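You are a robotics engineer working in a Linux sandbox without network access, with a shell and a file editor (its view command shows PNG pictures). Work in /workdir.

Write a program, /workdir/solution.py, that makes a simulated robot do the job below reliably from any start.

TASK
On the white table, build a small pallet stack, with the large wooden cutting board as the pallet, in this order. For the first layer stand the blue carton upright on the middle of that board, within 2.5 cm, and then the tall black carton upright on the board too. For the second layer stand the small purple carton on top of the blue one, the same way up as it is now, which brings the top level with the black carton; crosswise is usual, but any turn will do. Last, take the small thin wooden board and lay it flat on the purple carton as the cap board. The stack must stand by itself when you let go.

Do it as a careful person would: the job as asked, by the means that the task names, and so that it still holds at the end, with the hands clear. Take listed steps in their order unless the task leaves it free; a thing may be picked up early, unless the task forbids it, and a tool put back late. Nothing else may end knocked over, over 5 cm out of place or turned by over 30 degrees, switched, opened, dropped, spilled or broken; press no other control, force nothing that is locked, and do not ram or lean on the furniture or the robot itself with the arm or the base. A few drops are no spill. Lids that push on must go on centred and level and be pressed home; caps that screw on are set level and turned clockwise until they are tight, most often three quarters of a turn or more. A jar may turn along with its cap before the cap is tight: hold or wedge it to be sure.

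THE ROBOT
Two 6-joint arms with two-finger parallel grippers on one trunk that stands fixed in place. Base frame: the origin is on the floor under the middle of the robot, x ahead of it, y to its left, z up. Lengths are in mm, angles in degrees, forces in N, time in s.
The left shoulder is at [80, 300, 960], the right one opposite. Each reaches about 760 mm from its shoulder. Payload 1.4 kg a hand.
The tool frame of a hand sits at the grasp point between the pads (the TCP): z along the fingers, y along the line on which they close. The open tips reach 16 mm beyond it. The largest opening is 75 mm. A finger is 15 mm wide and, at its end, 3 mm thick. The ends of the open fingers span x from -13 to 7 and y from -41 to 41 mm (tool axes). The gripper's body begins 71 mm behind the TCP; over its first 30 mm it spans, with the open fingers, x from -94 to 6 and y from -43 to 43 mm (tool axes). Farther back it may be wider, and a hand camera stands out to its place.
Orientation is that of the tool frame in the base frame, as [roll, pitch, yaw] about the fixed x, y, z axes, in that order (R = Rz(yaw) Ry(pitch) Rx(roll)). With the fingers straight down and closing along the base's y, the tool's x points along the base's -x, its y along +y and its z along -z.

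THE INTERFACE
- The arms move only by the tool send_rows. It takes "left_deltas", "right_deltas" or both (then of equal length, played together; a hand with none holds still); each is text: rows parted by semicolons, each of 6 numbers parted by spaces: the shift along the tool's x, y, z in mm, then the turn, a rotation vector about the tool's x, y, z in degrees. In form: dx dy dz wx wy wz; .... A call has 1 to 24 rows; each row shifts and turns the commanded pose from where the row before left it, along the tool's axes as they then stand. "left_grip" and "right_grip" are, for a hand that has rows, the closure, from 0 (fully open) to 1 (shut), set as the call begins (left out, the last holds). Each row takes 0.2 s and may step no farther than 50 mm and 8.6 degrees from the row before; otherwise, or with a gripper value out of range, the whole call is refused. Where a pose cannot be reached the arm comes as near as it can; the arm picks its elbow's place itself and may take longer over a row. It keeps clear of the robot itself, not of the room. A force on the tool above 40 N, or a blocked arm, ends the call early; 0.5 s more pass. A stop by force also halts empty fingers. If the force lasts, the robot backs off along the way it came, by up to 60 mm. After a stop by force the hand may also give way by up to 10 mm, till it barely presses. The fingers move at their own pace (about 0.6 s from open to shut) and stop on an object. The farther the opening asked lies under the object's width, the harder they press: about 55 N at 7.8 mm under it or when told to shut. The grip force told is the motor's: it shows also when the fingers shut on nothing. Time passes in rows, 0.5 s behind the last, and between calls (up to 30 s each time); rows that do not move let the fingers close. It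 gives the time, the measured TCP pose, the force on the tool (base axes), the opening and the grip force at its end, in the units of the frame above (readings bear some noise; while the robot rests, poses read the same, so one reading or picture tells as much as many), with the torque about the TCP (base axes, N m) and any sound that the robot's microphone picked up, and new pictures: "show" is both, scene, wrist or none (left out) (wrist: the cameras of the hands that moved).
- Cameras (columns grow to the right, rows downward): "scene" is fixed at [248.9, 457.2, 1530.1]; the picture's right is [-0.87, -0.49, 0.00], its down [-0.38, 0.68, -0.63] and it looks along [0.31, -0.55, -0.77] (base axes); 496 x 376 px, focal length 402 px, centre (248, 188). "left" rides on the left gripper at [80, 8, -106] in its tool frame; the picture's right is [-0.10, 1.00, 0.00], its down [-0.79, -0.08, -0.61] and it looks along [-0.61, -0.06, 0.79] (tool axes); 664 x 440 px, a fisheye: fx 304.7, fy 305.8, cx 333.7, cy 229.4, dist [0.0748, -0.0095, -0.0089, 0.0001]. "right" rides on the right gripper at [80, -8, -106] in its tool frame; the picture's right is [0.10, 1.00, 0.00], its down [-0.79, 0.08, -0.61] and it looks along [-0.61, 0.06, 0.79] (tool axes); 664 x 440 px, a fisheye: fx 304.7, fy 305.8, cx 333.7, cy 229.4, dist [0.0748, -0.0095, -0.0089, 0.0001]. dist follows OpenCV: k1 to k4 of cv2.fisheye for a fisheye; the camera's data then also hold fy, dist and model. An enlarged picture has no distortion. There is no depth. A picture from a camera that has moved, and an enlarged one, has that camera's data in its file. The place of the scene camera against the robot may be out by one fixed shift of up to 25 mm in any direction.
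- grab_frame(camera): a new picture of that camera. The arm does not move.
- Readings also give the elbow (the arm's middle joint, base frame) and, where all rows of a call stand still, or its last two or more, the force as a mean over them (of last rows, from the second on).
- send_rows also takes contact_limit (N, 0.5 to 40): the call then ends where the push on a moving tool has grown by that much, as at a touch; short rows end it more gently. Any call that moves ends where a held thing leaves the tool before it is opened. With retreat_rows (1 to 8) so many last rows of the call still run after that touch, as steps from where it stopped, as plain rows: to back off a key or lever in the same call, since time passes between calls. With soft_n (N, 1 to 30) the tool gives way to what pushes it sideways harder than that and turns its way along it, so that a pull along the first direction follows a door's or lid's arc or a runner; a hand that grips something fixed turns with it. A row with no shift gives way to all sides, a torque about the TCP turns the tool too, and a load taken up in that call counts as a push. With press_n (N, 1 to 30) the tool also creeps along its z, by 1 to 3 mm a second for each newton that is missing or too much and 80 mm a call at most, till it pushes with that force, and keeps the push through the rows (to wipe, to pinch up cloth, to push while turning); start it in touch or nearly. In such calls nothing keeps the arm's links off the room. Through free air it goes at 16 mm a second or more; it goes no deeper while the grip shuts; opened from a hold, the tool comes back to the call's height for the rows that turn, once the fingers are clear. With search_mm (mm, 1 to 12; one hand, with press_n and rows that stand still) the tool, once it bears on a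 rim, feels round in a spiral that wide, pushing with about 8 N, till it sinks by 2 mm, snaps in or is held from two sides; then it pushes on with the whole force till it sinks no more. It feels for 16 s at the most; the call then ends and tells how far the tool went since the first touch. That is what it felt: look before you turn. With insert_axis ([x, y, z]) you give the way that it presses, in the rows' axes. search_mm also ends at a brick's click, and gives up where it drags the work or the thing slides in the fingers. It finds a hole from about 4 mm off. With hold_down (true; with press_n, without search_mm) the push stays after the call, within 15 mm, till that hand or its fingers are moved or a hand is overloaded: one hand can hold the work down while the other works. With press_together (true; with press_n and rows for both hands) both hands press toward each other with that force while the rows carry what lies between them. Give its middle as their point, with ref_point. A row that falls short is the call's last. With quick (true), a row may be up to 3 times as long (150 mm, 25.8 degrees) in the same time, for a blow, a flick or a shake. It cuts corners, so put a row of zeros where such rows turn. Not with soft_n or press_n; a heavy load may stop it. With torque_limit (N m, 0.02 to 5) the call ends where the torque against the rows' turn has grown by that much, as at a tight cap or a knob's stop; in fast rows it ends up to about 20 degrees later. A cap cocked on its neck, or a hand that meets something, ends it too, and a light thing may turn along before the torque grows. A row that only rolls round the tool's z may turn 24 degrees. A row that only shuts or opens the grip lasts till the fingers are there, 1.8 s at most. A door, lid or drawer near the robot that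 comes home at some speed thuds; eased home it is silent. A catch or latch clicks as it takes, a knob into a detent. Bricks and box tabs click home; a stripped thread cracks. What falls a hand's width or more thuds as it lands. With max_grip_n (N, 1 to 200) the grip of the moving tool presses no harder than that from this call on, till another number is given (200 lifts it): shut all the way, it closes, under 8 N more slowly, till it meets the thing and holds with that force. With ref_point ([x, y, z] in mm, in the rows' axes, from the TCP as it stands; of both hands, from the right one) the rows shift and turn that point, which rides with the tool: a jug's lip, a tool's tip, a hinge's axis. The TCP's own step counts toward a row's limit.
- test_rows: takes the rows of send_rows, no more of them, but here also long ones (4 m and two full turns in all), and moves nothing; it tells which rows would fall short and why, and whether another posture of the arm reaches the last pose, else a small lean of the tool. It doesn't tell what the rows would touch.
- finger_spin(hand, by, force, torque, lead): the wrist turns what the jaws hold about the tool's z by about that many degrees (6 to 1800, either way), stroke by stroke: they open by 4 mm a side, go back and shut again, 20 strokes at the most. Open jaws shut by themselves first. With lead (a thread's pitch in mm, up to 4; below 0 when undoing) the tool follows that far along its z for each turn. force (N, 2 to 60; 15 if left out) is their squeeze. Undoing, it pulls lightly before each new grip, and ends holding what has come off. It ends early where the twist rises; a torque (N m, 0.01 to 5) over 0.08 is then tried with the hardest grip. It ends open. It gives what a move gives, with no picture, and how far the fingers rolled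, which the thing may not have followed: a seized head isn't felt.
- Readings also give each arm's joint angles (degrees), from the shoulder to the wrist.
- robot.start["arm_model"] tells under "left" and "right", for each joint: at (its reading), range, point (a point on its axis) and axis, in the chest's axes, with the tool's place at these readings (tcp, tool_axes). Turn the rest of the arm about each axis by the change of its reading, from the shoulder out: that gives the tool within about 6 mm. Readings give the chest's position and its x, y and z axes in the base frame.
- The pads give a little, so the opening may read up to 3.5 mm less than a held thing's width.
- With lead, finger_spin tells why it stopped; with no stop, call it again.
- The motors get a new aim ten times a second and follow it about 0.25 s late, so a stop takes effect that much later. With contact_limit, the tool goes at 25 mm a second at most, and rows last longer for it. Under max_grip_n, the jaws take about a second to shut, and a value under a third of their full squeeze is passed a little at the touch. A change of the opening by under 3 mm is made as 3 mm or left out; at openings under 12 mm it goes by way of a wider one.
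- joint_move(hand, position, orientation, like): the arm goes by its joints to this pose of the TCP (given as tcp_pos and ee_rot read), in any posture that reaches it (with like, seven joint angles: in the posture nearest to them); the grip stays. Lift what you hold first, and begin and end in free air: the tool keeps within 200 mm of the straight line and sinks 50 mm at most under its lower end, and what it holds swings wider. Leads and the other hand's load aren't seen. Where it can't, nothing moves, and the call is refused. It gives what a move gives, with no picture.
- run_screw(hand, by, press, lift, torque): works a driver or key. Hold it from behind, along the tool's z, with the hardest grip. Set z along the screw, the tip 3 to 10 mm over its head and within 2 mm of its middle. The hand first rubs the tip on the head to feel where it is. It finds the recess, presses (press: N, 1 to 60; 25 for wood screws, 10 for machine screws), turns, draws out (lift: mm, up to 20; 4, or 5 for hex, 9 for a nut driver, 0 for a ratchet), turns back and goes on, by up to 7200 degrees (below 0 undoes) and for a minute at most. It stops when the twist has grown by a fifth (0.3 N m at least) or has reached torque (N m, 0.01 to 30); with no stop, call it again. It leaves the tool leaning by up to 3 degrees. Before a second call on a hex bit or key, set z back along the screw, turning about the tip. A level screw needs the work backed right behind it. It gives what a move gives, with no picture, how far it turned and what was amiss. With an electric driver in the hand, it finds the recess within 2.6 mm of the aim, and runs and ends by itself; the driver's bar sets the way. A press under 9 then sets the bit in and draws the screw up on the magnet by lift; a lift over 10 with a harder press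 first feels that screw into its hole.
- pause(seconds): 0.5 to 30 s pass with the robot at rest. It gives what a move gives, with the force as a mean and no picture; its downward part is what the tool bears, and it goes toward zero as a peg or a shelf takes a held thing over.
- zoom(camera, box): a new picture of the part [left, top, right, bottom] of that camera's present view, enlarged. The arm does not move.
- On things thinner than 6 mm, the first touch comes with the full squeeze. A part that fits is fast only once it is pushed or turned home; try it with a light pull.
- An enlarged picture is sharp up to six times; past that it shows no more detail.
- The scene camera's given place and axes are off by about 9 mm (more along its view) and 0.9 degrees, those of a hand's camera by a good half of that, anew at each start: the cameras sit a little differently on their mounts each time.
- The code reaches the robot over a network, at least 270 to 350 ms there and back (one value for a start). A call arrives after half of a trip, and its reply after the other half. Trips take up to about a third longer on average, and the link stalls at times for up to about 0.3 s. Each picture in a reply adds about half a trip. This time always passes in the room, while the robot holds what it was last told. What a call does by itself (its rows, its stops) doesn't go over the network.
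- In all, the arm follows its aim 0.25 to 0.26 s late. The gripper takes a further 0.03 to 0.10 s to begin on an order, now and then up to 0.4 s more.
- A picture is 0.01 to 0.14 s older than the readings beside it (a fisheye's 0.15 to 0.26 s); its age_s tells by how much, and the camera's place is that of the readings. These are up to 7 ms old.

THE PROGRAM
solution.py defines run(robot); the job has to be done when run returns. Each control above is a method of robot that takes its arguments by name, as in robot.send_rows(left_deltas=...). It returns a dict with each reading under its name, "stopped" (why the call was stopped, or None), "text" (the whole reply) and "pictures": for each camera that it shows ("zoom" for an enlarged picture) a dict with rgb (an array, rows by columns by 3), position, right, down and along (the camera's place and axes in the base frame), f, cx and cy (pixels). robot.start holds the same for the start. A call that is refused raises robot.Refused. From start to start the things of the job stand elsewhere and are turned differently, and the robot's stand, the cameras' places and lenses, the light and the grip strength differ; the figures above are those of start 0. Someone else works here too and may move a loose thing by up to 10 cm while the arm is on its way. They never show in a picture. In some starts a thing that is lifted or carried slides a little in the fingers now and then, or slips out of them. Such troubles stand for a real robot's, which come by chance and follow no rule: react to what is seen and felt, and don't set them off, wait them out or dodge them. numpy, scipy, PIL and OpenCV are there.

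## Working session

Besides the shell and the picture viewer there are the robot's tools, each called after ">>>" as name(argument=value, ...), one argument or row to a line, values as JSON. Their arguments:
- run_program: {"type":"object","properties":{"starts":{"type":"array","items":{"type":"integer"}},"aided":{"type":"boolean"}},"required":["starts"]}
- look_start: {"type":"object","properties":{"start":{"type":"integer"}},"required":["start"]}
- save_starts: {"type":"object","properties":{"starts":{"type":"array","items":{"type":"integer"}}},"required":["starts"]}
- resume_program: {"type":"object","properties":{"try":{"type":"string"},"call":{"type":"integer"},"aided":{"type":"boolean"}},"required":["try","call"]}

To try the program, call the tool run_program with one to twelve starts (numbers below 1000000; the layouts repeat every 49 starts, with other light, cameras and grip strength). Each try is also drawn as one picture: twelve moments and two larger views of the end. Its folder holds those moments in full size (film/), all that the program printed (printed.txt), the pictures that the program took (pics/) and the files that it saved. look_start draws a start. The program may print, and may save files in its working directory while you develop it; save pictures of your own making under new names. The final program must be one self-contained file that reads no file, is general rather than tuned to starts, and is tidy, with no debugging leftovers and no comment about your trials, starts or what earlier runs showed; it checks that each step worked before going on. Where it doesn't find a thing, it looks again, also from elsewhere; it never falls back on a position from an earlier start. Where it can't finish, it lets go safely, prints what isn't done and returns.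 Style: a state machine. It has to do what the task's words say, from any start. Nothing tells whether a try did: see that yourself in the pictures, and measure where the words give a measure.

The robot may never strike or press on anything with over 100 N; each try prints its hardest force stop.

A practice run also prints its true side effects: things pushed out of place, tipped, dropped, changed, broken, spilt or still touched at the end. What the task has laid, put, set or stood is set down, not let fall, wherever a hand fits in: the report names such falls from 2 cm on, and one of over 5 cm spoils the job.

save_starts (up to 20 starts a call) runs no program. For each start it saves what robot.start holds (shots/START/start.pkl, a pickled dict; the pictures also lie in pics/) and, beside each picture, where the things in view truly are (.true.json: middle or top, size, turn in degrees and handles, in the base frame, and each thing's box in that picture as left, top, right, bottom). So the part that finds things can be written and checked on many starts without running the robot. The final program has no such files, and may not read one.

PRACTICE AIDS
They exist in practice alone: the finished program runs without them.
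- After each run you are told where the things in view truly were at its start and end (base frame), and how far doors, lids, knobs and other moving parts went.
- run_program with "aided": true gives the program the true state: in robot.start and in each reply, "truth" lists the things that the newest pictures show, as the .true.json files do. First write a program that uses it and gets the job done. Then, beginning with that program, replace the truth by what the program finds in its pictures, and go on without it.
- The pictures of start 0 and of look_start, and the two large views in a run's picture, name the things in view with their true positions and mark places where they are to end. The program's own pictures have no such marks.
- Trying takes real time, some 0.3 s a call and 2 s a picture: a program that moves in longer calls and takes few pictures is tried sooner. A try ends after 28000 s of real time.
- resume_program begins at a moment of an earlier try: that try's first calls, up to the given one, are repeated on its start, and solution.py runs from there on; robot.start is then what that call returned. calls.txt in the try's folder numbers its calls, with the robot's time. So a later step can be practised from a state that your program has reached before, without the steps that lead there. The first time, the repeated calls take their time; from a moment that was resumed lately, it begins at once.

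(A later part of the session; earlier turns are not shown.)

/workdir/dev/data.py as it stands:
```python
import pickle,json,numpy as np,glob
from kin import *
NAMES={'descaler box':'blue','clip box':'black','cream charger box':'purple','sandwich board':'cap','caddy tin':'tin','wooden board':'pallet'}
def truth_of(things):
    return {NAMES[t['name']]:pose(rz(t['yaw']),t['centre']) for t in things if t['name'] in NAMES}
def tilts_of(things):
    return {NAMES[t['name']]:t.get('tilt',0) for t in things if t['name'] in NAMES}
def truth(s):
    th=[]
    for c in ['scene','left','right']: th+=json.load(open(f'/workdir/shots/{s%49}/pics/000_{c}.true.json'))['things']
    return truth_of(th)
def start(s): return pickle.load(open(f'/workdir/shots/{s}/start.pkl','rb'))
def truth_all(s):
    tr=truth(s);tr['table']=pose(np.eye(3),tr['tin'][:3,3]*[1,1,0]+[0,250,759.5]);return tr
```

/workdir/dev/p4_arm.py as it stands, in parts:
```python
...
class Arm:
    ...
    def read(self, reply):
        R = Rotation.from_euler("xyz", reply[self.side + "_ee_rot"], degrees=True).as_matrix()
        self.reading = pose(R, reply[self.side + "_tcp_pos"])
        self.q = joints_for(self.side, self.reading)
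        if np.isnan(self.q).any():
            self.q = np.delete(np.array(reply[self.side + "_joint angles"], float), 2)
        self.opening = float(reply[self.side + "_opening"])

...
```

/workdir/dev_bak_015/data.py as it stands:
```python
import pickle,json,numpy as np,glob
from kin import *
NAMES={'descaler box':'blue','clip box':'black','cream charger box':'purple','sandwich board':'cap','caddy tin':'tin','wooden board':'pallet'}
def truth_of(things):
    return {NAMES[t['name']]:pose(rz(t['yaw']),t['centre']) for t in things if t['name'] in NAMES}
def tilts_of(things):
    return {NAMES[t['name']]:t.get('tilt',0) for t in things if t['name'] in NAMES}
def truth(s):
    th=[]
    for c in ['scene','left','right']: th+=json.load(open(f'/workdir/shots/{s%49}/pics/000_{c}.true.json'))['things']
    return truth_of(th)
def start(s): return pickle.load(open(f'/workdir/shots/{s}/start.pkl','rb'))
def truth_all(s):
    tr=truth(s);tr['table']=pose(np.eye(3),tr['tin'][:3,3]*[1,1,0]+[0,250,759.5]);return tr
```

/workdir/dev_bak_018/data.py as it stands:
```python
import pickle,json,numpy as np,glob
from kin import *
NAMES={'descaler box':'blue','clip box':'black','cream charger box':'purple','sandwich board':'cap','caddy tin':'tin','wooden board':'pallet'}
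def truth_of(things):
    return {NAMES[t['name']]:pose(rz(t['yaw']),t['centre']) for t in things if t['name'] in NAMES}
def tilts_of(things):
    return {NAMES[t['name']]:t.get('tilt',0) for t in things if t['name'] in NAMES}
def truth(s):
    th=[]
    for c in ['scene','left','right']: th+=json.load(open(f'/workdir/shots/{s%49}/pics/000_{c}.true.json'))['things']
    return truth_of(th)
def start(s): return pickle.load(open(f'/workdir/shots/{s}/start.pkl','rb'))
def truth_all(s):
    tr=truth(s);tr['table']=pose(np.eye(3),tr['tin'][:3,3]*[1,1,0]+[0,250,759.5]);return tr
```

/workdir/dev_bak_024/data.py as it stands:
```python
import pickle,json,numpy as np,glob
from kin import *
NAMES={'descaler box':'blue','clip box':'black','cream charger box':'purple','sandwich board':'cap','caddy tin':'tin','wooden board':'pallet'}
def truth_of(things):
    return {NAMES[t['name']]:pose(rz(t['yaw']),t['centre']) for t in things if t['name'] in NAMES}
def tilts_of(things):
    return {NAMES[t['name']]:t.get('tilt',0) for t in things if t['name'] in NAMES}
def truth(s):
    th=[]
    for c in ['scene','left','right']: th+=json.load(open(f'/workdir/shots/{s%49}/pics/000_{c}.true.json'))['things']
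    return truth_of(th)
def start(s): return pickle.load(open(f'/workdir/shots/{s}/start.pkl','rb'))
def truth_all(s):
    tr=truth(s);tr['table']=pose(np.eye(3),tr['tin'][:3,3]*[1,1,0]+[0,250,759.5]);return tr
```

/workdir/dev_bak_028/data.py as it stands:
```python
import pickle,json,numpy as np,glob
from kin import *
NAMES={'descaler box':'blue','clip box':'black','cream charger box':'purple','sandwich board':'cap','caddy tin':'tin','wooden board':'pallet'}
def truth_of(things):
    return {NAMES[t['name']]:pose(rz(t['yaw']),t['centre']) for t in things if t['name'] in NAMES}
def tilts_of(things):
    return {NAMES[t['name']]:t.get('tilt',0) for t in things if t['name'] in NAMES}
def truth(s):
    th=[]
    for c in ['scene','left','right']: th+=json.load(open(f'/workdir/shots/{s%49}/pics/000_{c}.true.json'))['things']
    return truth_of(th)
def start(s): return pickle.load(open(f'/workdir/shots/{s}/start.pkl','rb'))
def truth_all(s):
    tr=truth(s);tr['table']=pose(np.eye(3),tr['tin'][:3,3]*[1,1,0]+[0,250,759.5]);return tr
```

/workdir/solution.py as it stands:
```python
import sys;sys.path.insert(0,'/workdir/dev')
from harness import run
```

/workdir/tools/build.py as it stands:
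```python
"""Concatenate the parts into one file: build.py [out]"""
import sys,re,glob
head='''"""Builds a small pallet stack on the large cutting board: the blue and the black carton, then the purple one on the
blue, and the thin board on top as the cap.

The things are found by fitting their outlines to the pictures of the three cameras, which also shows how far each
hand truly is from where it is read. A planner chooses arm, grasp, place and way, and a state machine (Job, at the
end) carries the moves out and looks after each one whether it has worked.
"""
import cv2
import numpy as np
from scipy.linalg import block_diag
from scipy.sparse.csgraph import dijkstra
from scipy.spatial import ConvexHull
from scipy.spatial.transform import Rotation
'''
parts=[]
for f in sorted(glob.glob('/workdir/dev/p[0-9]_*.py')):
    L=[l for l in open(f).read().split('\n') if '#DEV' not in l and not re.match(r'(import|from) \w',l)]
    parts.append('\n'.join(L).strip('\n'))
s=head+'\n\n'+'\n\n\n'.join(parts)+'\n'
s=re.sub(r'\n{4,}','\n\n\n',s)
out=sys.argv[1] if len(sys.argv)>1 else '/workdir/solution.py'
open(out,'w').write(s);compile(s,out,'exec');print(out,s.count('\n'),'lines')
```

>>> run_program(
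  starts=[4937,4908,4926,5881,5884,5890,5894,5899,5901,5902,5910,5915],
  aided=true,
)

```text
start 4937: the program ran to its end; ended at 714 s after 356 calls; force stops 0; side effects: none; picture: runs/028_start4937/film.png
truly, at the start (base frame, mm): descaler box middle [735.0, 74.0, 825.0], turned 0.0 degrees; fruit board top [557.0, -111.0, 774.0], turned -21.0 degrees; clip box middle [508.0, 110.0, 862.0], turned -77.0 degrees; cream charger box middle [492.0, -302.0, 795.0], turned 172.0 degrees; sandwich board middle [670.0, -370.0, 885.0], turned 0.0 degrees; wooden board middle [557.0, -111.0, 767.0], turned -21.0 degrees; caddy tin middle [670.0, -370.0, 820.0], turned 0.0 degrees
truly, at the end (base frame, mm): descaler box middle [554.0, -111.0, 839.0], turned -21.0 degrees; fruit board top [557.0, -111.0, 774.0], turned -21.0 degrees; clip box middle [482.0, -28.0, 876.0], turned -111.0 degrees; cream charger box middle [551.0, -110.0, 938.0], turned -169.0 degrees; sandwich board middle [551.0, -106.0, 978.0], turned 42.0 degrees; caddy tin middle [670.0, -370.0, 820.0], turned 0.0 degrees
truly, parts that move: bean-to-cup steam wand turns from 0 (shut) to 50 (open) degrees: -0 at the start, -0 to -0 on the way, -0 at the end
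Interrupted: stopped in row 1 (left hand): the arm was blocked; the commanded pose is now the measured one
The stack is built.

start 4908: the program ran to its end; ended at 887 s after 463 calls; force stops 0; side effects: none; picture: runs/028_start4908/film.png
truly, at the start (base frame, mm): descaler box middle [536.0, 148.0, 825.0], turned 0.0 degrees; fruit board top [584.0, -75.0, 774.0], turned 178.0 degrees; clip box middle [424.0, 194.0, 862.0], turned -14.0 degrees; cream charger box middle [531.0, -315.0, 795.0], turned -105.0 degrees; sandwich board middle [620.0, -370.0, 885.0], turned 0.0 degrees; caddy tin middle [620.0, -370.0, 820.0], turned 0.0 degrees; wooden board middle [584.0, -75.0, 767.0], turned 178.0 degrees; menu wedge middle [700.0, 410.0, 665.0], turned -90.0 degrees
truly, at the end (base frame, mm): descaler box middle [584.0, -75.0, 839.0], turned -2.0 degrees; fruit board top [584.0, -75.0, 774.0], turned 178.0 degrees; clip box middle [489.0, -19.0, 876.0], turned -91.0 degrees; cream charger box middle [583.0, -75.0, 938.0], turned -121.0 degrees; sandwich board middle [583.0, -75.0, 978.0], turned 89.0 degrees; caddy tin middle [620.0, -370.0, 820.0], turned 0.0 degrees
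truly, parts that move: bean-to-cup steam wand turns from 0 (shut) to 50 (open) degrees: -0 at the start, -0 to -0 on the way, -0 at the end
The stack is built.

start 4926: the program ran to its end; ended at 792 s after 372 calls; force stops 0; side effects: none; picture: runs/028_start4926/film.png
truly, at the start (base frame, mm): descaler box middle [716.0, 111.0, 825.0], turned 0.0 degrees; fruit board top [600.0, -97.0, 774.0], turned -176.0 degrees; clip box middle [483.0, 130.0, 862.0], turned 89.0 degrees; cream charger box middle [478.0, -258.0, 795.0], turned 8.0 degrees; sandwich board middle [620.0, -270.0, 885.0], turned 0.0 degrees; caddy tin middle [620.0, -270.0, 820.0], turned 0.0 degrees; wooden board middle [600.0, -97.0, 767.0], turned -176.0 degrees
truly, at the end (base frame, mm): descaler box middle [599.0, -96.0, 839.0], turned -40.0 degrees; fruit board top [600.0, -97.0, 774.0], turned -176.0 degrees; clip box middle [501.0, -48.0, 876.0], turned 95.0 degrees; cream charger box middle [601.0, -95.0, 938.0], turned 66.0 degrees; sandwich board middle [602.0, -100.0, 978.0], turned 65.0 degrees; bean-to-cup steam wand middle [308.0, -790.0, 1106.0], turned to -0.0 degrees (shut 0.0, open 50.0); caddy tin middle [620.0, -270.0, 820.0], turned 0.0 degrees
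truly, parts that move: bean-to-cup steam wand turns from 0 (shut) to 50 (open) degrees: -0 at the start, -0 to -0 on the way, -0 at the end
Interrupted: stopped in row 5 (left hand): the arm was blocked; the commanded pose is now the measured one
Interrupted: stopped in row 7 (left hand): the arm was blocked; the commanded pose is now the measured one
The stack is built.

start 5881: the program ran to its end; ended at 722 s after 348 calls; force stops 0; side effects: none; picture: runs/028_start5881/film.png
truly, at the start (base frame, mm): descaler box middle [608.0, 164.0, 825.0], turned 0.0 degrees; fruit board top [518.0, -50.0, 774.0], turned 151.0 degrees; clip box middle [433.0, 235.0, 862.0], turned 108.0 degrees; cream charger box middle [423.0, -334.0, 795.0], turned 119.0 degrees; sandwich board middle [620.0, -320.0, 885.0], turned 0.0 degrees; caddy tin middle [620.0, -320.0, 820.0], turned 0.0 degrees; wooden board middle [518.0, -50.0, 767.0], turned 151.0 degrees; menu wedge middle [700.0, 460.0, 665.0], turned -90.0 degrees; spare hopper middle [730.0, 620.0, 690.0], turned 0.0 degrees
truly, at the end (base frame, mm): descaler box middle [520.0, -52.0, 839.0], turned -29.0 degrees; fruit board top [518.0, -50.0, 774.0], turned 151.0 degrees; clip box middle [462.0, 45.0, 876.0], turned 60.0 degrees; cream charger box middle [514.0, -52.0, 938.0], turned -177.0 degrees; sandwich board middle [519.0, -50.0, 978.0], turned 34.0 degrees; caddy tin middle [620.0, -320.0, 820.0], turned 0.0 degrees
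truly, parts that move: bean-to-cup steam wand turns from 0 (shut) to 50 (open) degrees: -0 at the start, -0 to -0 on the way, -0 at the end
The stack is built.

start 5884: the program ran to its end; ended at 827 s after 405 calls; force stops 0; side effects: none; picture: runs/028_start5884/film.png
truly, at the start (base frame, mm): descaler box middle [720.0, 200.0, 825.0], turned 0.0 degrees; fruit board top [626.0, -92.0, 774.0], turned -159.0 degrees; clip box middle [506.0, 129.0, 862.0], turned 43.0 degrees; cream charger box middle [463.0, -384.0, 795.0], turned -96.0 degrees; sandwich board middle [620.0, -370.0, 885.0], turned 0.0 degrees; caddy tin middle [620.0, -370.0, 820.0], turned 0.0 degrees; wooden board middle [626.0, -92.0, 767.0], turned -159.0 degrees; menu wedge middle [700.0, 410.0, 665.0], turned -90.0 degrees
truly, at the end (base frame, mm): descaler box middle [625.0, -93.0, 839.0], turned -39.0 degrees; fruit board top [626.0, -92.0, 774.0], turned -159.0 degrees; clip box middle [516.0, -78.0, 876.0], turned -70.0 degrees; cream charger box middle [625.0, -92.0, 938.0], turned -129.0 degrees; sandwich board middle [625.0, -90.0, 978.0], turned 92.0 degrees; caddy tin middle [620.0, -370.0, 820.0], turned 0.0 degrees
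truly, parts that move: bean-to-cup steam wand turns from 0 (shut) to 50 (open) degrees: -0 at the start, -0 to -0 on the way, -0 at the end
Interrupted: stopped in row 6 (left hand): the held thing left the tool; the commanded pose is now the measured one
The stack is built.

start 5890: the program ran to its end; ended at 769 s after 379 calls; force stops 0; side effects: none; picture: runs/028_start5890/film.png
truly, at the start (base frame, mm): descaler box middle [655.0, 103.0, 825.0], turned 0.0 degrees; fruit board top [483.0, 3.0, 774.0], turned -96.0 degrees; clip box middle [564.0, 228.0, 862.0], turned 151.0 degrees; cream charger box middle [509.0, -308.0, 795.0], turned -148.0 degrees; sandwich board middle [620.0, -270.0, 885.0], turned 0.0 degrees; caddy tin middle [620.0, -270.0, 820.0], turned 0.0 degrees; wooden board middle [483.0, 3.0, 767.0], turned -96.0 degrees
truly, at the end (base frame, mm): descaler box middle [481.0, 1.0, 839.0], turned -6.0 degrees; fruit board top [483.0, 3.0, 774.0], turned -96.0 degrees; clip box middle [545.0, 90.0, 876.0], turned 170.0 degrees; cream charger box middle [481.0, 4.0, 938.0], turned 174.0 degrees; sandwich board middle [482.0, 2.0, 978.0], turned -27.0 degrees; caddy tin middle [620.0, -270.0, 820.0], turned 0.0 degrees
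truly, parts that move: bean-to-cup steam wand turns from 0 (shut) to 50 (open) degrees: -0 at the start, -0 to -0 on the way, -0 at the end
The stack is built.

start 5894: the program ran to its end; ended at 774 s after 391 calls; force stops 0; side effects: none; picture: runs/028_start5894/film.png
truly, at the start (base frame, mm): descaler box middle [590.0, 179.0, 825.0], turned 0.0 degrees; fruit board top [509.0, -67.0, 774.0], turned 79.0 degrees; clip box middle [377.0, 196.0, 862.0], turned 7.0 degrees; cream charger box middle [452.0, -314.0, 795.0], turned 127.0 degrees; sandwich board middle [570.0, -320.0, 885.0], turned 0.0 degrees; caddy tin middle [570.0, -320.0, 820.0], turned 0.0 degrees; wooden board middle [509.0, -67.0, 767.0], turned 79.0 degrees; menu wedge middle [650.0, 460.0, 665.0], turned -90.0 degrees
truly, at the end (base frame, mm): descaler box middle [507.0, -69.0, 839.0], turned -11.0 degrees; fruit board top [509.0, -67.0, 774.0], turned 79.0 degrees; clip box middle [472.0, 39.0, 876.0], turned -12.0 degrees; cream charger box middle [506.0, -68.0, 938.0], turned 169.0 degrees; sandwich board middle [508.0, -70.0, 978.0], turned 10.0 degrees; caddy tin middle [570.0, -320.0, 820.0], turned 0.0 degrees; bean-to-cup steam wand middle [258.0, -840.0, 1106.0], turned to -0.0 degrees (shut 0.0, open 50.0)
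truly, parts that move: bean-to-cup steam wand turns from 0 (shut) to 50 (open) degrees: -0 at the start, -0 to -0 on the way, -0 at the end
The stack is built.

start 5899: the program ran to its end; ended at 810 s after 393 calls; force stops 0; side effects: none; picture: runs/028_start5899/film.png
truly, at the start (base frame, mm): descaler box middle [484.0, 172.0, 825.0], turned 0.0 degrees; fruit board top [596.0, 9.0, 774.0], turned 3.0 degrees; clip box middle [508.0, 288.0, 862.0], turned -69.0 degrees; cream charger box middle [445.0, -257.0, 795.0], turned -39.0 degrees; sandwich board middle [620.0, -270.0, 885.0], turned 0.0 degrees; caddy tin middle [620.0, -270.0, 820.0], turned 0.0 degrees; wooden board middle [596.0, 9.0, 767.0], turned 3.0 degrees
truly, at the end (base frame, mm): descaler box middle [594.0, 6.0, 839.0], turned 2.0 degrees; fruit board top [596.0, 9.0, 774.0], turned 3.0 degrees; clip box middle [499.0, 60.0, 876.0], turned -86.0 degrees; cream charger box middle [595.0, 6.0, 938.0], turned 64.0 degrees; sandwich board middle [596.0, 3.0, 978.0], turned 74.0 degrees; caddy tin middle [620.0, -270.0, 820.0], turned 0.0 degrees
truly, parts that move: bean-to-cup steam wand turns from 0 (shut) to 50 (open) degrees: -0 at the start, -0 to -0 on the way, -0 at the end
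The stack is built.

start 5901: the program ran to its end; ended at 876 s after 419 calls; force stops 0; side effects: none; picture: runs/028_start5901/film.png
truly, at the start (base frame, mm): descaler box middle [630.0, 179.0, 825.0], turned 0.0 degrees; fruit board top [545.0, -73.0, 774.0], turned -171.0 degrees; clip box middle [475.0, 136.0, 862.0], turned -142.0 degrees; cream charger box middle [461.0, -317.0, 795.0], turned -114.0 degrees; sandwich board middle [620.0, -370.0, 885.0], turned 0.0 degrees; caddy tin middle [620.0, -370.0, 820.0], turned 0.0 degrees; wooden board middle [545.0, -73.0, 767.0], turned -171.0 degrees; menu wedge middle [700.0, 410.0, 665.0], turned -90.0 degrees
truly, at the end (base frame, mm): descaler box middle [544.0, -76.0, 839.0], turned 8.0 degrees; fruit board top [545.0, -73.0, 774.0], turned -171.0 degrees; clip box middle [444.0, -37.0, 876.0], turned 99.0 degrees; cream charger box middle [543.0, -75.0, 938.0], turned -110.0 degrees; sandwich board middle [544.0, -76.0, 978.0], turned 79.0 degrees; caddy tin middle [620.0, -370.0, 820.0], turned 0.0 degrees
truly, parts that move: bean-to-cup steam wand turns from 0 (shut) to 50 (open) degrees: -0 at the start, -0 to -0 on the way, -0 at the end
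The stack is built.

start 5902: the program ran to its end; ended at 932 s after 427 calls; force stops 0; side effects: none; picture: runs/028_start5902/film.png
truly, at the start (base frame, mm): descaler box middle [544.0, 291.0, 825.0], turned 0.0 degrees; fruit board top [573.0, -64.0, 774.0], turned 3.0 degrees; clip box middle [420.0, 242.0, 862.0], turned 45.0 degrees; cream charger box middle [406.0, -250.0, 795.0], turned 58.0 degrees; sandwich board middle [620.0, -270.0, 885.0], turned 0.0 degrees; caddy tin middle [620.0, -270.0, 820.0], turned 0.0 degrees; wooden board middle [573.0, -64.0, 767.0], turned 3.0 degrees; menu wedge middle [700.0, 510.0, 665.0], turned -90.0 degrees
truly, at the end (base frame, mm): descaler box middle [572.0, -66.0, 839.0], turned 3.0 degrees; fruit board top [573.0, -64.0, 774.0], turned 3.0 degrees; clip box middle [472.0, -16.0, 876.0], turned -86.0 degrees; cream charger box middle [570.0, -64.0, 938.0], turned 34.0 degrees; sandwich board middle [569.0, -61.0, 978.0], turned 94.0 degrees; caddy tin middle [620.0, -270.0, 820.0], turned 0.0 degrees
truly, parts that move: bean-to-cup steam wand turns from 0 (shut) to 50 (open) degrees: -0 at the start, -0 to -0 on the way, -0 at the end
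The stack is built.

start 5910: the program ran to its end; ended at 717 s after 357 calls; force stops 0; side effects: none; picture: runs/028_start5910/film.png
truly, at the start (base frame, mm): descaler box middle [692.0, 178.0, 825.0], turned 0.0 degrees; fruit board top [660.0, -42.0, 774.0], turned -8.0 degrees; clip box middle [438.0, 195.0, 862.0], turned -166.0 degrees; cream charger box middle [411.0, -234.0, 795.0], turned 65.0 degrees; sandwich board middle [620.0, -270.0, 885.0], turned 0.0 degrees; caddy tin middle [620.0, -270.0, 820.0], turned 0.0 degrees; wooden board middle [660.0, -42.0, 767.0], turned -8.0 degrees
truly, at the end (base frame, mm): descaler box middle [660.0, -42.0, 839.0], turned -23.0 degrees; fruit board top [660.0, -42.0, 774.0], turned -8.0 degrees; clip box middle [573.0, 24.0, 876.0], turned -99.0 degrees; cream charger box middle [656.0, -42.0, 938.0], turned 52.0 degrees; sandwich board middle [658.0, -42.0, 978.0], turned 82.0 degrees; bean-to-cup steam wand middle [308.0, -790.0, 1106.0], turned to -0.0 degrees (shut 0.0, open 50.0); caddy tin middle [620.0, -270.0, 820.0], turned 0.0 degrees
truly, parts that move: bean-to-cup steam wand turns from 0 (shut) to 50 (open) degrees: -0 at the start, -0 to -0 on the way, -0 at the end
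The stack is built.

start 5915: the program ran to its end; ended at 1191 s after 556 calls; force stops 0; side effects: none; picture: runs/028_start5915/film.png
truly, at the start (base frame, mm): descaler box middle [627.0, 143.0, 825.0], turned 0.0 degrees; fruit board top [624.0, -131.0, 774.0], turned 13.0 degrees; clip box middle [513.0, 115.0, 862.0], turned 21.0 degrees; cream charger box middle [473.0, -324.0, 795.0], turned -33.0 degrees; sandwich board middle [620.0, -370.0, 885.0], turned 0.0 degrees; caddy tin middle [620.0, -370.0, 820.0], turned 0.0 degrees; wooden board middle [624.0, -131.0, 767.0], turned 13.0 degrees; menu wedge middle [700.0, 410.0, 665.0], turned -90.0 degrees
truly, at the end (base frame, mm): descaler box middle [625.0, -128.0, 839.0], turned -48.0 degrees; fruit board top [624.0, -131.0, 774.0], turned 13.0 degrees; clip box middle [540.0, -201.0, 876.0], turned -78.0 degrees; cream charger box middle [625.0, -127.0, 938.0], turned -47.0 degrees; sandwich board middle [626.0, -127.0, 978.0], turned -47.0 degrees; caddy tin middle [620.0, -370.0, 820.0], turned 0.0 degrees
truly, parts that move: bean-to-cup steam wand turns from 0 (shut) to 50 (open) degrees: -0 at the start, -0 to -0 on the way, -0 at the end
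The stack is built.
```

```bash
cd /workdir && for s in 4937 4926 5884; do echo == $s; grep -E '!!|STOP|stopped|SOUND|dev|^(fetch|aim|search|set_down|lower|withdraw|recover|released)' runs/028_start$s/trace.txt | cut -c1-190; done
```

```text
== 4937
fetch t=68 cpu=56 blue left cost 10.1 serves None tilt 60 at [-10.   0.  23.] target [ 550.5 -115.   839. ]
   dev [49] 12 mm 1.4 deg
   dev [51] 18 mm 2.2 deg
STOPPED stopped in row 1 (left hand): the arm was blocked; the commanded pose is now the measured one
stopped stopped in row 1 (left hand): the arm was blocked; the commanded pose is now the measured one t=156 cpu=61 
recover t=156 cpu=61 
aim t=160 cpu=63 
set_down t=204 cpu=80 blue left cost 0.9 serves None tilt 60 at [-9.8  0.6 24.3] target [ 549.7 -114.6  839.1]
released t=222 cpu=83 open 72.2 force [1.2 1.  0.5] grip 0.1
fetch t=227 cpu=92 black right cost 12.8 serves None tilt 80 at [ 0.   0.  48.5] target [475.  -29.4 876.2]
aim t=320 cpu=104 
set_down t=360 cpu=123 black right cost 9.0 serves None tilt 80 at [-0.5 -0.7 46.6] target [474.7 -29.8 876.5]
released t=377 cpu=127 open 75.0 force [ 0.5 -0.7  1. ] grip 0.1
fetch t=381 cpu=134 purple right cost 6.5 serves None tilt 30 at [0. 0. 6.] target [ 549.1 -115.3  938.7]
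aim t=450 cpu=144 
set_down t=488 cpu=158 purple right cost 5.5 serves None tilt 29 at [ 4.4 -0.2  5.3] target [ 548.7 -113.4  939.2]
released t=503 cpu=161 open 58.0 force [ 0.8 -0.4  0. ] grip 0.1
fetch t=508 cpu=172 cap right cost 4.1 serves None tilt 0 at [-73. -44.   0.] target [ 546.6 -112.6  979.1]
  !! [304] cap moved [ 670. -370.  885.] -> [ 671. -370.  889.] yaw 0->0 tilt 5
aim t=618 cpu=197 
set_down t=663 cpu=216 cap right cost 1.4 serves None tilt 0 at [-74.9 -43.8  -0.3] target [ 547.7 -114.6  979.2]
released t=683 cpu=223 open 52.4 force [0.2 0.3 1. ] grip 0.1
withdraw t=687 cpu=223 
== 4926
fetch t=70 cpu=24 blue left cost 4.3 serves None tilt 60 at [-10.   0.  23.] target [587.5 -95.4 839. ]
STOPPED stopped in row 5 (left hand): the arm was blocked; the commanded pose is now the measured one
stopped stopped in row 5 (left hand): the arm was blocked; the commanded pose is now the measured one t=138 cpu=29 
recover t=138 cpu=29 
aim t=142 cpu=30 
STOPPED stopped in row 7 (left hand): the arm was blocked; the commanded pose is now the measured one
stopped stopped in row 7 (left hand): the arm was blocked; the commanded pose is now the measured one t=173 cpu=38 
recover t=173 cpu=38 
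aim t=177 cpu=40 
set_down t=190 cpu=45 blue left cost 1.4 serves None tilt 57 at [-13.2   0.2  18.4] target [588.6 -94.2 838.8]
released t=208 cpu=47 open 72.0 force [-0.5  0.5  1.7] grip 0.1
fetch t=213 cpu=60 black left cost 13.8 serves None tilt 60 at [ 0.   0.  48.5] target [485.2 -48.2 876.2]
aim t=332 cpu=80 
set_down t=362 cpu=93 black left cost 12.8 serves None tilt 60 at [ 1.9 -0.7 47.7] target [485.3 -48.9 876.2]
released t=381 cpu=97 open 75.0 force [-3.9  1.9 -0.7] grip 0.2
fetch t=386 cpu=108 purple right cost 10.1 serves None tilt 50 at [0. 0. 6.] target [588.1 -94.8 939.3]
aim t=469 cpu=117 
set_down t=531 cpu=143 purple right cost 8.6 serves None tilt 50 at [-3.4 -0.1  4.5] target [588.1 -94.6 939.3]
released t=550 cpu=146 open 58.0 force [-0.7  0.9  1.7] grip 0.0
fetch t=557 cpu=162 cap right cost 7.3 serves None tilt 0 at [-73.  44.   0.] target [590.8 -95.  979.3]
  !! [318] cap moved [ 620. -270.  886.] -> [ 622. -270.  892.] yaw 0->0 tilt 10
aim t=688 cpu=189 
set_down t=736 cpu=208 cap right cost 3.7 serves None tilt -0 at [-76.8  44.   -0. ] target [590.9 -94.3 979.8]
released t=757 cpu=213 open 52.2 force [-0.5  0.8  1.3] grip 0.0
withdraw t=763 cpu=214 
== 5884
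fetch t=67 cpu=47 blue left cost 9.3 serves None tilt 70 at [ 0.  0. 39.] target [626.  -86.8 839. ]
   dev [47] 20 mm 3.1 deg
set_down t=135 cpu=52 blue left cost 9.3 serves None tilt 70 at [ 0.  0. 39.] target [717.6 208.  825. ]
STOPPED stopped in row 6 (left hand): the held thing left the tool; the commanded pose is now the measured one
stopped stopped in row 6 (left hand): the held thing left the tool; the commanded pose is now the measured one t=140 cpu=52 
recover t=140 cpu=52 
released t=144 cpu=52 open 71.6 force [1.1 0.  0.1] grip 0.0
fetch t=145 cpu=61 blue left cost 4.1 serves None tilt 60 at [-10.   0.  23.] target [626.3 -87.6 839.1]
aim t=189 cpu=66 
set_down t=238 cpu=88 blue left cost 1.3 serves None tilt 60 at [-12.6   0.3  22. ] target [626.6 -87.6 839.2]
released t=257 cpu=91 open 72.2 force [-4.3  2.2  3.5] grip 0.1
fetch t=264 cpu=100 black left cost 66.4 serves None tilt 60 at [ 0.   0.  48.5] target [513.8 -71.3 876.4]
aim t=335 cpu=110 
set_down t=389 cpu=132 black left cost 64.9 serves None tilt 60 at [-1.5 -0.2 46.6] target [514.2 -72.2 876.4]
released t=408 cpu=136 open 74.9 force [ 2.2 -1.3  0.6] grip 0.1
fetch t=413 cpu=151 purple right cost 12.8 serves purple DRAG tilt -10 at [-42.   0.   6.] target [ 436.7 -382.5  794.3]
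released t=503 cpu=160 open 57.8 force [ 2.9 -1.  -1.2] grip 0.0
fetch t=508 cpu=164 purple right cost 8.8 serves None tilt 50 at [ 0.  0. 17.] target [626.5 -88.6 939.2]
aim t=571 cpu=172 
set_down t=618 cpu=188 purple right cost 6.3 serves None tilt 52 at [-2.3 -0.4 19.4] target [626.3 -88.5 939.1]
released t=635 cpu=191 open 58.0 force [5.8 1.6 0.3] grip 0.0
fetch t=640 cpu=200 cap right cost 4.7 serves None tilt 0 at [-73.  44.   0.] target [626.6 -87.3 979.2]
  !! [352] cap moved [ 620. -370.  885.] -> [ 620. -371.  888.] yaw 0->0 tilt 5
aim t=729 cpu=218 
set_down t=781 cpu=239 cap right cost 2.4 serves None tilt -0 at [-72.5  44.5   0.2] target [626.6 -89.  979.3]
released t=802 cpu=243 open 52.4 force [-1.2  0.1 -0.4] grip 0.1
withdraw t=806 cpu=244 
```

```bash
cd /workdir && sed -n 1,60p runs/028_start4926/trace.txt | cut -c1-200; cat /tmp/lift.py; sed -n 1,30p runs/028_start5884/trace.txt | cut -c1-200
```

```text
survey t=0 cpu=0 
 views ['0.86', '0.94', '0.85', '0.80', '0.86', '0.88', '0.82', '0.87', '0.95', '0.90', '0.80']
  [26] pal 635/659(-1,1,-0,0) blu 345/391(2,2,-0,-0) bla 508/688(-1,2,1,0) pur 337/358(-1,-1,-0,-0) tin 121/174(0,-1,0,0) cap 464/510(1,-1,0,-0)  
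choose t=70 cpu=18 
fetch t=70 cpu=24 blue left cost 4.3 serves None tilt 60 at [-10.   0.  23.] target [587.5 -95.4 839. ]
  [31]   
  [34]   
  [37]   
  [41]   
enter t=119 cpu=28 
  [47]   
grip t=130 cpu=29 
gripped t=136 cpu=29 open 49.0 force [ 3.9 -2.6  0.5] grip 14.5
lift t=136 cpu=29 
STOPPED stopped in row 5 (left hand): the arm was blocked; the commanded pose is now the measured one
stopped stopped in row 5 (left hand): the arm was blocked; the commanded pose is now the measured one t=138 cpu=29 
recover t=138 cpu=29 
  [54] BLU 98/102+13/16+25/31(2,2,-0,0) grasp [-13.2  -0.5  18.9] lean 2.0/2 z 828 
aim t=142 cpu=30 
  [57] BLU 95/101+9/11+32/33(2,2,0,1) grasp [-13.3  -0.4  18.8] lean 1.8/2 z 856 
  [60] BLU 97/101+13/16+33/34(1,1,-0,0) grasp [-13.4  -0.2  18.7] lean 1.1/1 z 865 
  [63] BLU 97/101+15/18+31/33(1,1,0,1) grasp [-13.2  -0.3  18.7] lean 1.5/1 z 876 
  [66] BLU 97/101+16/19+31/31(1,0,-0,1) grasp [-13.2  -0.2  18.6] lean 1.5/2 z 884 
STOPPED stopped in row 7 (left hand): the arm was blocked; the commanded pose is now the measured one
stopped stopped in row 7 (left hand): the arm was blocked; the commanded pose is now the measured one t=173 cpu=38 
recover t=173 cpu=38 
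  [71] BLU 97/101+17/20+30/30(1,1,0,-0) grasp [-13.2   0.2  18.4] lean 1.1/1 z 887 
aim t=177 cpu=40 
  [74] BLU 99/102+22/24+25/28(0,-1,-1,0) grasp [-13.   -0.1  18.6] lean 0.9/1 z 868 
  [77] BLU 100/102+25/28+23/27(0,-1,-0,-1) grasp [-13.1   0.   18.5] lean 0.3/0 z 862 
set_down t=190 cpu=45 blue left cost 1.4 serves None tilt 57 at [-13.2   0.2  18.4] target [588.6 -94.2 838.8]
  [80] BLU 99/102+23/28+21/26(1,-0,-0,-1) grasp [-12.9   0.3  18.4] lean 0.4/0 z 850 
  [84] BLU 97/102+18/21+20/26(1,-1,-0,-0) grasp [-13.1   0.1  18.2] lean 0.4/0 z 840 
let_go t=202 cpu=47 open 49.0 force [ 0.5  0.5 -0.6] grip 15.4
unloaded t=206 cpu=47 open 49.0 force [-2.2  1.8  0.9] grip 14.6
released t=208 cpu=47 open 72.0 force [-0.5  0.5  1.7] grip 0.1
  [89]   
choose t=213 cpu=48 
fetch t=213 cpu=60 black left cost 13.8 serves None tilt 60 at [ 0.   0.  48.5] target [485.2 -48.2 876.2]
  [92]   
  [96]   
  [99]   
  [103]   
  [107]   
  [110]   
  [113]   
  [116]   
  [120]   
  [123]   
  [126]   
  [129]   
  [132]   
  [135]   
  [139]   
enter t=306 cpu=76 
  [144]   
grip t=317 cpu=77 
gripped t=326 cpu=77 open 59.0 force [3.4 0.9 1.1] grip 15.8
lift t=326 cpu=77 
  [152] BLA 66/68+20/26+5/5(-2,-1,2,-1) grasp [ 1.9 -0.7 47.7] lean 0.3/0 z 890 
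import sys;sys.path.insert(0,'/workdir/dev')
from replay import *
from data import truth_of
d=rundir(sys.argv[1]);L=pickle.load(open(d+'/log.pkl','rb'))
np.set_printoptions(precision=1,suppress=True,linewidth=220)
s=sys.argv[4]
def rd(r): return pose(Rotation.from_euler('xyz',r[s+'_ee_rot'],degrees=True).as_matrix(),r[s+'_tcp_pos'])
cmd=rd(L[0][2])
for i in range(1,min(len(L),int(sys.argv[3])+1)):
    n,k,r=L[i]
    if 'time' not in r: continue
    steps=[]
    if n=='send_rows' and s+'_deltas' in k:
        for row in k[s+'_deltas'].split(';'):
            v=np.array(row.split(),float);cmd=cmd@pose(Rotation.from_rotvec(v[3:],degrees=True).as_matrix(),v[:3]);steps.append(cmd[2,3])
    if n=='joint_move' and k['hand']==s: cmd=pose(Rotation.from_euler('xyz',k['orientation'],degrees=True).as_matrix(),k['position'])
    if i>=int(sys.argv[2]):
        print(i,n,'t%.1f'%r['time'],'read',rd(r)[:3,3],'cmd',cmd[:3,3],'d %.0f %.1f'%apart(cmd,rd(r)),'dq',joints_for(s,cmd)-joints_for(s,rd(r)),'q',joints_for(s,rd(r)),'F',np.array(r[s+'_force']),r['stopped'] or '')
        if r['stopped']: print('    rows z',np.array(steps))
    if r['stopped']: cmd=rd(r)
survey t=0 cpu=0 
 views ['0.79', '0.94', '0.95', '0.75', '0.88', '0.86', '0.83', '0.84', '0.91', '0.87', '0.92']
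  [26] pal 645/696(-1,1,-0,-0) blu 364/380(2,3,-0,-0) bla 459/630(-0,2,1,-1) pur 244/262(-1,-1,-0,0) tin 120/172(0,-1,0,0) cap 424/472(1,-2,0,-0)  
choose t=67 cpu=19 
fetch t=67 cpu=47 blue left cost 9.3 serves None tilt 70 at [ 0.  0. 39.] target [626.  -86.8 839. ]
  [31]   
  [34]   
  [38]   
enter t=116 cpu=49 
  [43]   
grip t=124 cpu=50 
gripped t=130 cpu=50 open 49.1 force [-0.5 -0.4  1.5] grip 13.2
lift t=130 cpu=50 
   dev [47] 20 mm 3.1 deg
  [49] BLU 124/128+13/13+23/27(1,4,2,0) grasp [ 5.5  0.2 75.3] lean 1.6/1 z 828 
set_down t=135 cpu=52 blue left cost 9.3 serves None tilt 70 at [ 0.  0. 39.] target [717.6 208.  825. ]
STOPPED stopped in row 6 (left hand): the held thing left the tool; the commanded pose is now the measured one
stopped stopped in row 6 (left hand): the held thing left the tool; the commanded pose is now the measured one t=140 cpu=52 
recover t=140 cpu=52 
unloaded t=142 cpu=52 open 0.0 force [-1.6  0.9 -0.4] grip 4.8
released t=144 cpu=52 open 71.6 force [1.1 0.  0.1] grip 0.0
  [55] *blu 60/79+5/12+6/28(11,-2,0,-1)  
choose t=145 cpu=53 
fetch t=145 cpu=61 blue left cost 4.1 serves None tilt 60 at [-10.   0.  23.] target [626.3 -87.6 839.1]
  [58] *blu 46/46+5/12+7/29(9,0,0,-1)  
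  [62]   
  [66]   
enter t=168 cpu=64 
  [71]   
grip t=178 cpu=64 
```

```bash
cd /workdir && python3 /tmp/lift.py 028_start4926 46 72 left | cut -c1-260; echo; python3 /tmp/lift.py 028_start4937 44 60 left | cut -c1-260
```

```text
46 send_rows t129.6 read [703.3 102.  871.4] cmd [702.3 104.7 863.2] d 9 0.5 dq [-0.2  0.5  0.6 -0.7 -0.  -0.2] q [ 20.7  57.4  67.6  -9.9 107.    8.6] F [ 0.7 -1.2  2.1] 
48 send_rows t132.4 read [702.5 105.5 870.8] cmd [702.2 109.2 878.9] d 9 0.7 dq [-0.3 -1.2  0.9 -0.2  0.1  0.2] q [ 20.6  57.3  67.6  -9.1 107.5   8.9] F [ 3.7 -0.6 -3. ] 
49 send_rows t135.7 read [701.8 107.  869.3] cmd [702.2 109.2 878.9] d 10 0.9 dq [-0.2 -1.2  0.7 -0.3  0.1 -0.1] q [ 20.4  57.2  67.8  -8.9 107.5   9.2] F [ 3.9 -2.6  0.5] 
50 send_rows t138.1 read [698.2 109.3 868.4] cmd [716.5 106.2 930.2] d 65 8.9 dq [-0.2 -3.1 -1.5 -4.3  0.5 -0.2] q [ 20.4  56.9  67.2  -6.2 107.7   9.7] F [-1.5 -0.4 -0.5] stopped in row 5 (left hand): the arm was blocked; the commanded pose is now the measure
    rows z [884.6 894.8 910.9 921.3 930.2]
51 joint_move t139.2 read [698.2 108.6 870.3] cmd [711.7 105.4 906.3] d 39 5.8 dq [-0.1 -1.4 -1.2 -3.2  0.4  0.1] q [ 20.4  56.7  67.3  -6.3 107.7   9.6] F [-7.9  2.7 -4.1] 
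52 send_rows t140.8 read [702.1 107.5 872. ] cmd [713.7 103.8 896.3] d 27 4.9 dq [ 0.  -0.5 -0.8 -3.8  0.3 -0.2] q [ 20.4  57.   67.8  -8.9 107.6   9.2] F [-8.   2.4 -1.8] 
53 send_rows t141.8 read [702.1 107.5 872.2] cmd [713.7 103.8 896.3] d 27 4.9 dq [ 0.  -0.4 -0.9 -3.6  0.2 -0.2] q [ 20.4  56.9  67.9  -9.1 107.6   9.1] F [-4.5  1.2 -1.6] 
55 send_rows t148.3 read [712.2  82.9 900. ] cmd [720.1  78.8 924.3] d 26 4.5 dq [ 0.3 -0.9 -0.6 -3.   1.  -0.1] q [ 24.6  65.4  43.1  12.  121.6  21. ] F [-4.   3.2 -3.3] 
56 send_rows t149.4 read [711.7  81.8 900. ] cmd [720.1  78.8 924.3] d 26 4.5 dq [ 0.2 -0.8 -0.7 -2.9  1.  -0.1] q [ 24.7  65.3  43.2  12.  121.6  21. ] F [-7.6  4.1 -2.9] 
58 send_rows t154.3 read [686.6  39.4 911.6] cmd [696.2  32.5 956.5] d 46 6.6 dq [ 0.2 -2.4 -0.7 -3.7  0.2 -0.3] q [ 27.6  58.5  54.1   5.9 114.8  15.8] F [10.8 -5.  -2.6] 
59 send_rows t155.4 read [686.5  39.4 911.5] cmd [696.2  32.5 956.5] d 47 6.6 dq [ 0.2 -2.4 -0.7 -3.7  0.1 -0.3] q [ 27.6  58.6  54.1   6.  115.   15.9] F [ 8.8 -4.7 -3.4] 
61 send_rows t160.3 read [661.3  -2.9 923.7] cmd [669.   -9.8 969.2] d 47 6.6 dq [ 0.2 -2.6 -0.3 -3.7  0.1 -0.3] q [ 30.5  54.1  60.5   2.  108.3  11.4] F [ 8.1 -4.8 -3.4] 
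62 send_rows t161.3 read [661.2  -2.9 923.6] cmd [669.   -9.8 969.2] d 47 6.6 dq [ 0.2 -2.6 -0.4 -3.6  0.1 -0.3] q [ 30.5  54.   60.6   2.  108.3  11.4] F [ 8.9 -5.  -2.7] 
64 send_rows t166.2 read [634.3 -44.5 932.6] cmd [641.9 -51.9 980.4] d 49 6.7 dq [ 0.3 -2.5 -1.  -3.2  0.4 -0.3] q [ 33.2  51.4  63.7   0.7 101.1   7.2] F [ 8.3 -3.2 -3. ] 
65 send_rows t167.3 read [634.3 -44.5 932.5] cmd [641.9 -51.9 980.4] d 49 6.7 dq [ 0.3 -2.5 -1.  -3.2  0.4 -0.3] q [ 33.2  51.4  63.7   0.7 101.1   7.2] F [ 7.3 -4.5 -3.7] 
67 send_rows t172.7 read [603.5 -80.3 929.6] cmd [616.5 -94.2 996.6] d 70 10.2 dq [ 0.3 -2.8 -2.1 -5.3 -0.3 -0.5] q [36.  51.  62.6  5.  95.   3.3] F [-0.8  0.6 -1.6] stopped in row 7 (left hand): the arm was blocked; the commanded pose is now the measured one
    rows z [981.4 987.8 990.  992.4 994.5 996.  996.6]
68 joint_move t173.8 read [603.8 -79.5 930.8] cmd [613.7 -87.3 968.5] d 40 6.1 dq [ 0.1 -1.4 -1.3 -3.3  0.2  0.1] q [35.9 50.8 62.7  5.  94.9  3.2] F [-5.6  5.6 -5.4] 
69 send_rows t175.9 read [621.8 -60.1 935.4] cmd [631.8 -64.5 969.2] d 36 5.9 dq [-0.1 -1.5 -0.4 -4.   0.4  0.2] q [34.4 50.9 63.1  2.7 98.4  5.5] F [ 2.  -1.8 -3.7] 
70 send_rows t177.0 read [621.8 -59.9 935.3] cmd [631.8 -64.5 969.2] d 36 5.9 dq [-0.1 -1.4 -0.4 -4.   0.4  0.2] q [34.4 50.8 63.2  2.7 98.4  5.5] F [ 2.4 -1.6 -2.6] 
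72 send_rows t182.5 read [598.2 -89.1 917.9] cmd [604.6 -98.  961.9] d 45 6.5 dq [ 0.2 -2.5 -0.4 -3.5 -0.4 -0.4] q [36.1 50.3 69.1 -4.  91.  -0.2] F [ 6.  -4.3 -2.6] 

44 send_rows t126.4 read [721.   69.7 950.4] cmd [719.   67.6 963.7] d 14 1.2 dq [ 0.2 -1.8  1.4 -0.6  0.   0.2] q [ 22.7  63.6  36.3  16.8 107.8  11.6] F [ 7.1 -2.7 -1. ] 
46 send_rows t129.3 read [722.2  67.3 935.5] cmd [721.1  65.8 926.1] d 10 0.9 dq [ 0.3  0.9 -0.2  0.1  0.5  0.1] q [ 22.8  64.6  37.4  14.9 107.9  11.6] F [-5.4  3.   0.4] 
47 send_rows t130.5 read [722.1  67.3 936. ] cmd [721.3  65.6 930.2] d 6 0.5 dq [ 0.3  0.5  0.2 -0.3  0.5 -0. ] q [ 22.9  65.2  36.   16.2 108.   11.6] F [-11.8   5.9  -1.7] 
48 send_rows t131.8 read [722.2  66.8 934.9] cmd [722.5  65.  951.4] d 17 1.7 dq [ 0.2 -1.4  0.2 -0.5  0.3 -0. ] q [ 23.   65.1  36.5  15.5 108.2  11.5] F [15.6 -5.8 -0.5] 
49 send_rows t133.1 read [725.8  67.  952.4] cmd [724.4  64.6 960.7] d 9 0.8 dq [ 0.3 -1.   0.7 -0.4  0.2  0. ] q [ 22.8  64.5  35.3  15.4 108.2  11.5] F [14.9 -5.3  0.2] 
50 send_rows t134.5 read [724.6  64.3 935.3] cmd [721.5  64.7 927. ] d 9 1.3 dq [ 0.  -0.1  1.2  0.1 -0.2 -0.1] q [ 23.1  65.8  35.6  15.  108.5  11.6] F [12.8 -5.8  0.4] 
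51 send_rows t136.3 read [722.7  67.  894.5] cmd [725.2  68.9 905.1] d 11 1.3 dq [-0.2 -1.   0.5 -0.8 -0.  -0.2] q [ 22.8  67.5  40.   11.3 107.6  11.5] F [-3.9  0.6 -0.9] 
52 send_rows t137.9 read [727.6  66.9 914. ] cmd [730.1  69.  934.2] d 20 1.9 dq [-0.1 -1.4 -0.5  0.1  0.4 -0. ] q [ 22.7  66.3  39.9   9.9 108.   11.3] F [-1.9  1.3 -2.8] 
53 send_rows t140.4 read [730.3  66.1 872.6] cmd [729.4  69.4 861.3] d 12 1.1 dq [-0.2  0.9 -0.   0.2  0.   0.1] q [ 22.8  69.9  41.9   4.6 108.3  11.3] F [-0.2 -0.4  1.7] 
54 send_rows t141.4 read [730.3  66.1 872.6] cmd [729.4  69.4 861.3] d 12 1.1 dq [-0.2  0.9 -0.   0.2  0.   0.1] q [ 22.8  69.9  41.9   4.6 108.3  11.3] F [-0.2  0.3  2.4] 
56 send_rows t144.7 read [726.8  68.5 864.8] cmd [729.8  71.1 880.4] d 16 1.7 dq [-0.4 -1.8  1.2 -1.2 -0.6 -0.2] q [ 22.4  69.1  44.4   3.8 106.8  10.4] F [ 9.3 -4.4 -1. ] 
57 send_rows t145.9 read [728.2  69.7 870.3] cmd [730.8  72.3 883.8] d 14 1.3 dq [-0.3 -1.3  0.5 -0.5 -0.1 -0.1] q [ 22.1  68.2  45.8   2.3 106.1  10.4] F [15.3 -7.5 -1.7] 
58 send_rows t149.1 read [728.3  71.2 871. ] cmd [730.8  72.3 883.8] d 13 1.2 dq [-0.2 -1.   0.  -0.2 -0.1  0. ] q [ 22.   67.9  46.3   2.  106.1  10.3] F [-1.6  0.4  0. ] 
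59 send_rows t150.7 read [728.6  70.8 871.2] cmd [730.8  72.3 883.8] d 13 1.1 dq [-0.2 -1.1  0.2 -0.2 -0.2  0. ] q [ 22.1  68.   46.1   2.  106.2  10.3] F [ 8.4 -3.8 -0.1] 
60 send_rows t152.6 read [728.7  70.7 881.3] cmd [741.9  68.6 935.8] d 56 7.4 dq [-0.2 -2.8 -1.  -3.5  0.2  0.1] q [ 22.   67.4  44.8   3.9 105.9   9.9] F [-7.1  2.3 -4.6] 
```

```bash
cd /workdir && python3 tools/build.py && python3 - <<'E'
import ast,re,collections
s=open('solution.py').read();t=ast.parse(s)
defs=[]
for n in ast.walk(t):
    if isinstance(n,(ast.FunctionDef,ast.ClassDef)): defs.append(n.name)
for n in t.body:
    if isinstance(n,ast.Assign):
        for x in n.targets:
            defs+= [e.id for e in ast.walk(x) if isinstance(e,ast.Name)]
for n in ast.walk(t):
    if isinstance(n,ast.Attribute) and isinstance(n.ctx,ast.Store): defs.append(n.attr)
loads=collections.Counter([n.id for n in ast.walk(t) if isinstance(n,ast.Name) and isinstance(n.ctx,ast.Load)]+[n.attr for n in ast.walk(t) if isinstance(n,ast.Attribute) and isinstance(n.ctx,ast.Load)])
print('unused',[d for d in set(defs) if not loads[d] and not d.startswith('__')])
# unused locals / params
for f in ast.walk(t):
    if isinstance(f,ast.FunctionDef):
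        st={n.id for n in ast.walk(f) if isinstance(n,ast.Name) and isinstance(n.ctx,ast.Store)}|{a.arg for a in f.args.args}
        ld={n.id for n in ast.walk(f) if isinstance(n,ast.Name) and isinstance(n.ctx,ast.Load)}
        u=st-ld-{'_','self'}
        if u: print(f.name,u)
print('longest',max(map(len,s.split('\n'))))
print(re.findall(r'.*(?:DEV|DEBUG|LOG|NOTE|truth|open\(|pickle|trial|start \d).*',s))
print([l for l in s.split('\n') if 'print(' in l])
E
python3 -m pyflakes solution.py 2>&1 | head; head -20 solution.py; tail -20 solution.py
```

```text
/workdir/solution.py 2091 lines
unused []
outline {'eye', 'step'}
gaps {'states'}
longest 132
[]
['def footprint(name, yaw):', '        x, y = (np.c_[u, v] * (SHAPES[support].half[:2] - 11 - footprint(name, yaw))).T', '                print("Interrupted:", stop)', '        print("Not done: %s." % self.quitting if faults else "The stack is built.", *faults)']
python3.13: No module named pyflakes
"""Builds a small pallet stack on the large cutting board: the blue and the black carton, then the purple one on the
blue, and the thin board on top as the cap.

The things are found by fitting their outlines to the pictures of the three cameras, which also shows how far each
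hand truly is from where it is read. A planner chooses arm, grasp, place and way, and a state machine (Job, at the
end) carries the moves out and looks after each one whether it has worked.
"""
import cv2
import numpy as np
from scipy.linalg import block_diag
from scipy.sparse.csgraph import dijkstra
from scipy.spatial import ConvexHull
from scipy.spatial.transform import Rotation


# ---------------------------------------------------------------- poses (4 x 4, mm and degrees)

UP = np.array([0.0, 0.0, 1.0])


        if not self.scene.things:
            return self.survey
        self.scene.look()
        return self.aim if self.scene.held else self.choose

    def withdraw(self):
        """Take both hands clear, and see once more how the stack stands."""
        for arm in self.arms.values():
            self.go_home(arm)
        self.scene.look()
        return self.choose if not self.quitting and any(self.fault(name) for name in STEPS) else self.report

    def report(self):
        faults = ["The %s %s." % (TITLE[name], self.fault(name)) for name in STEPS if self.fault(name)]
        print("Not done: %s." % self.quitting if faults else "The stack is built.", *faults)
        return None


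def run(robot):
    Job(robot).run()
```

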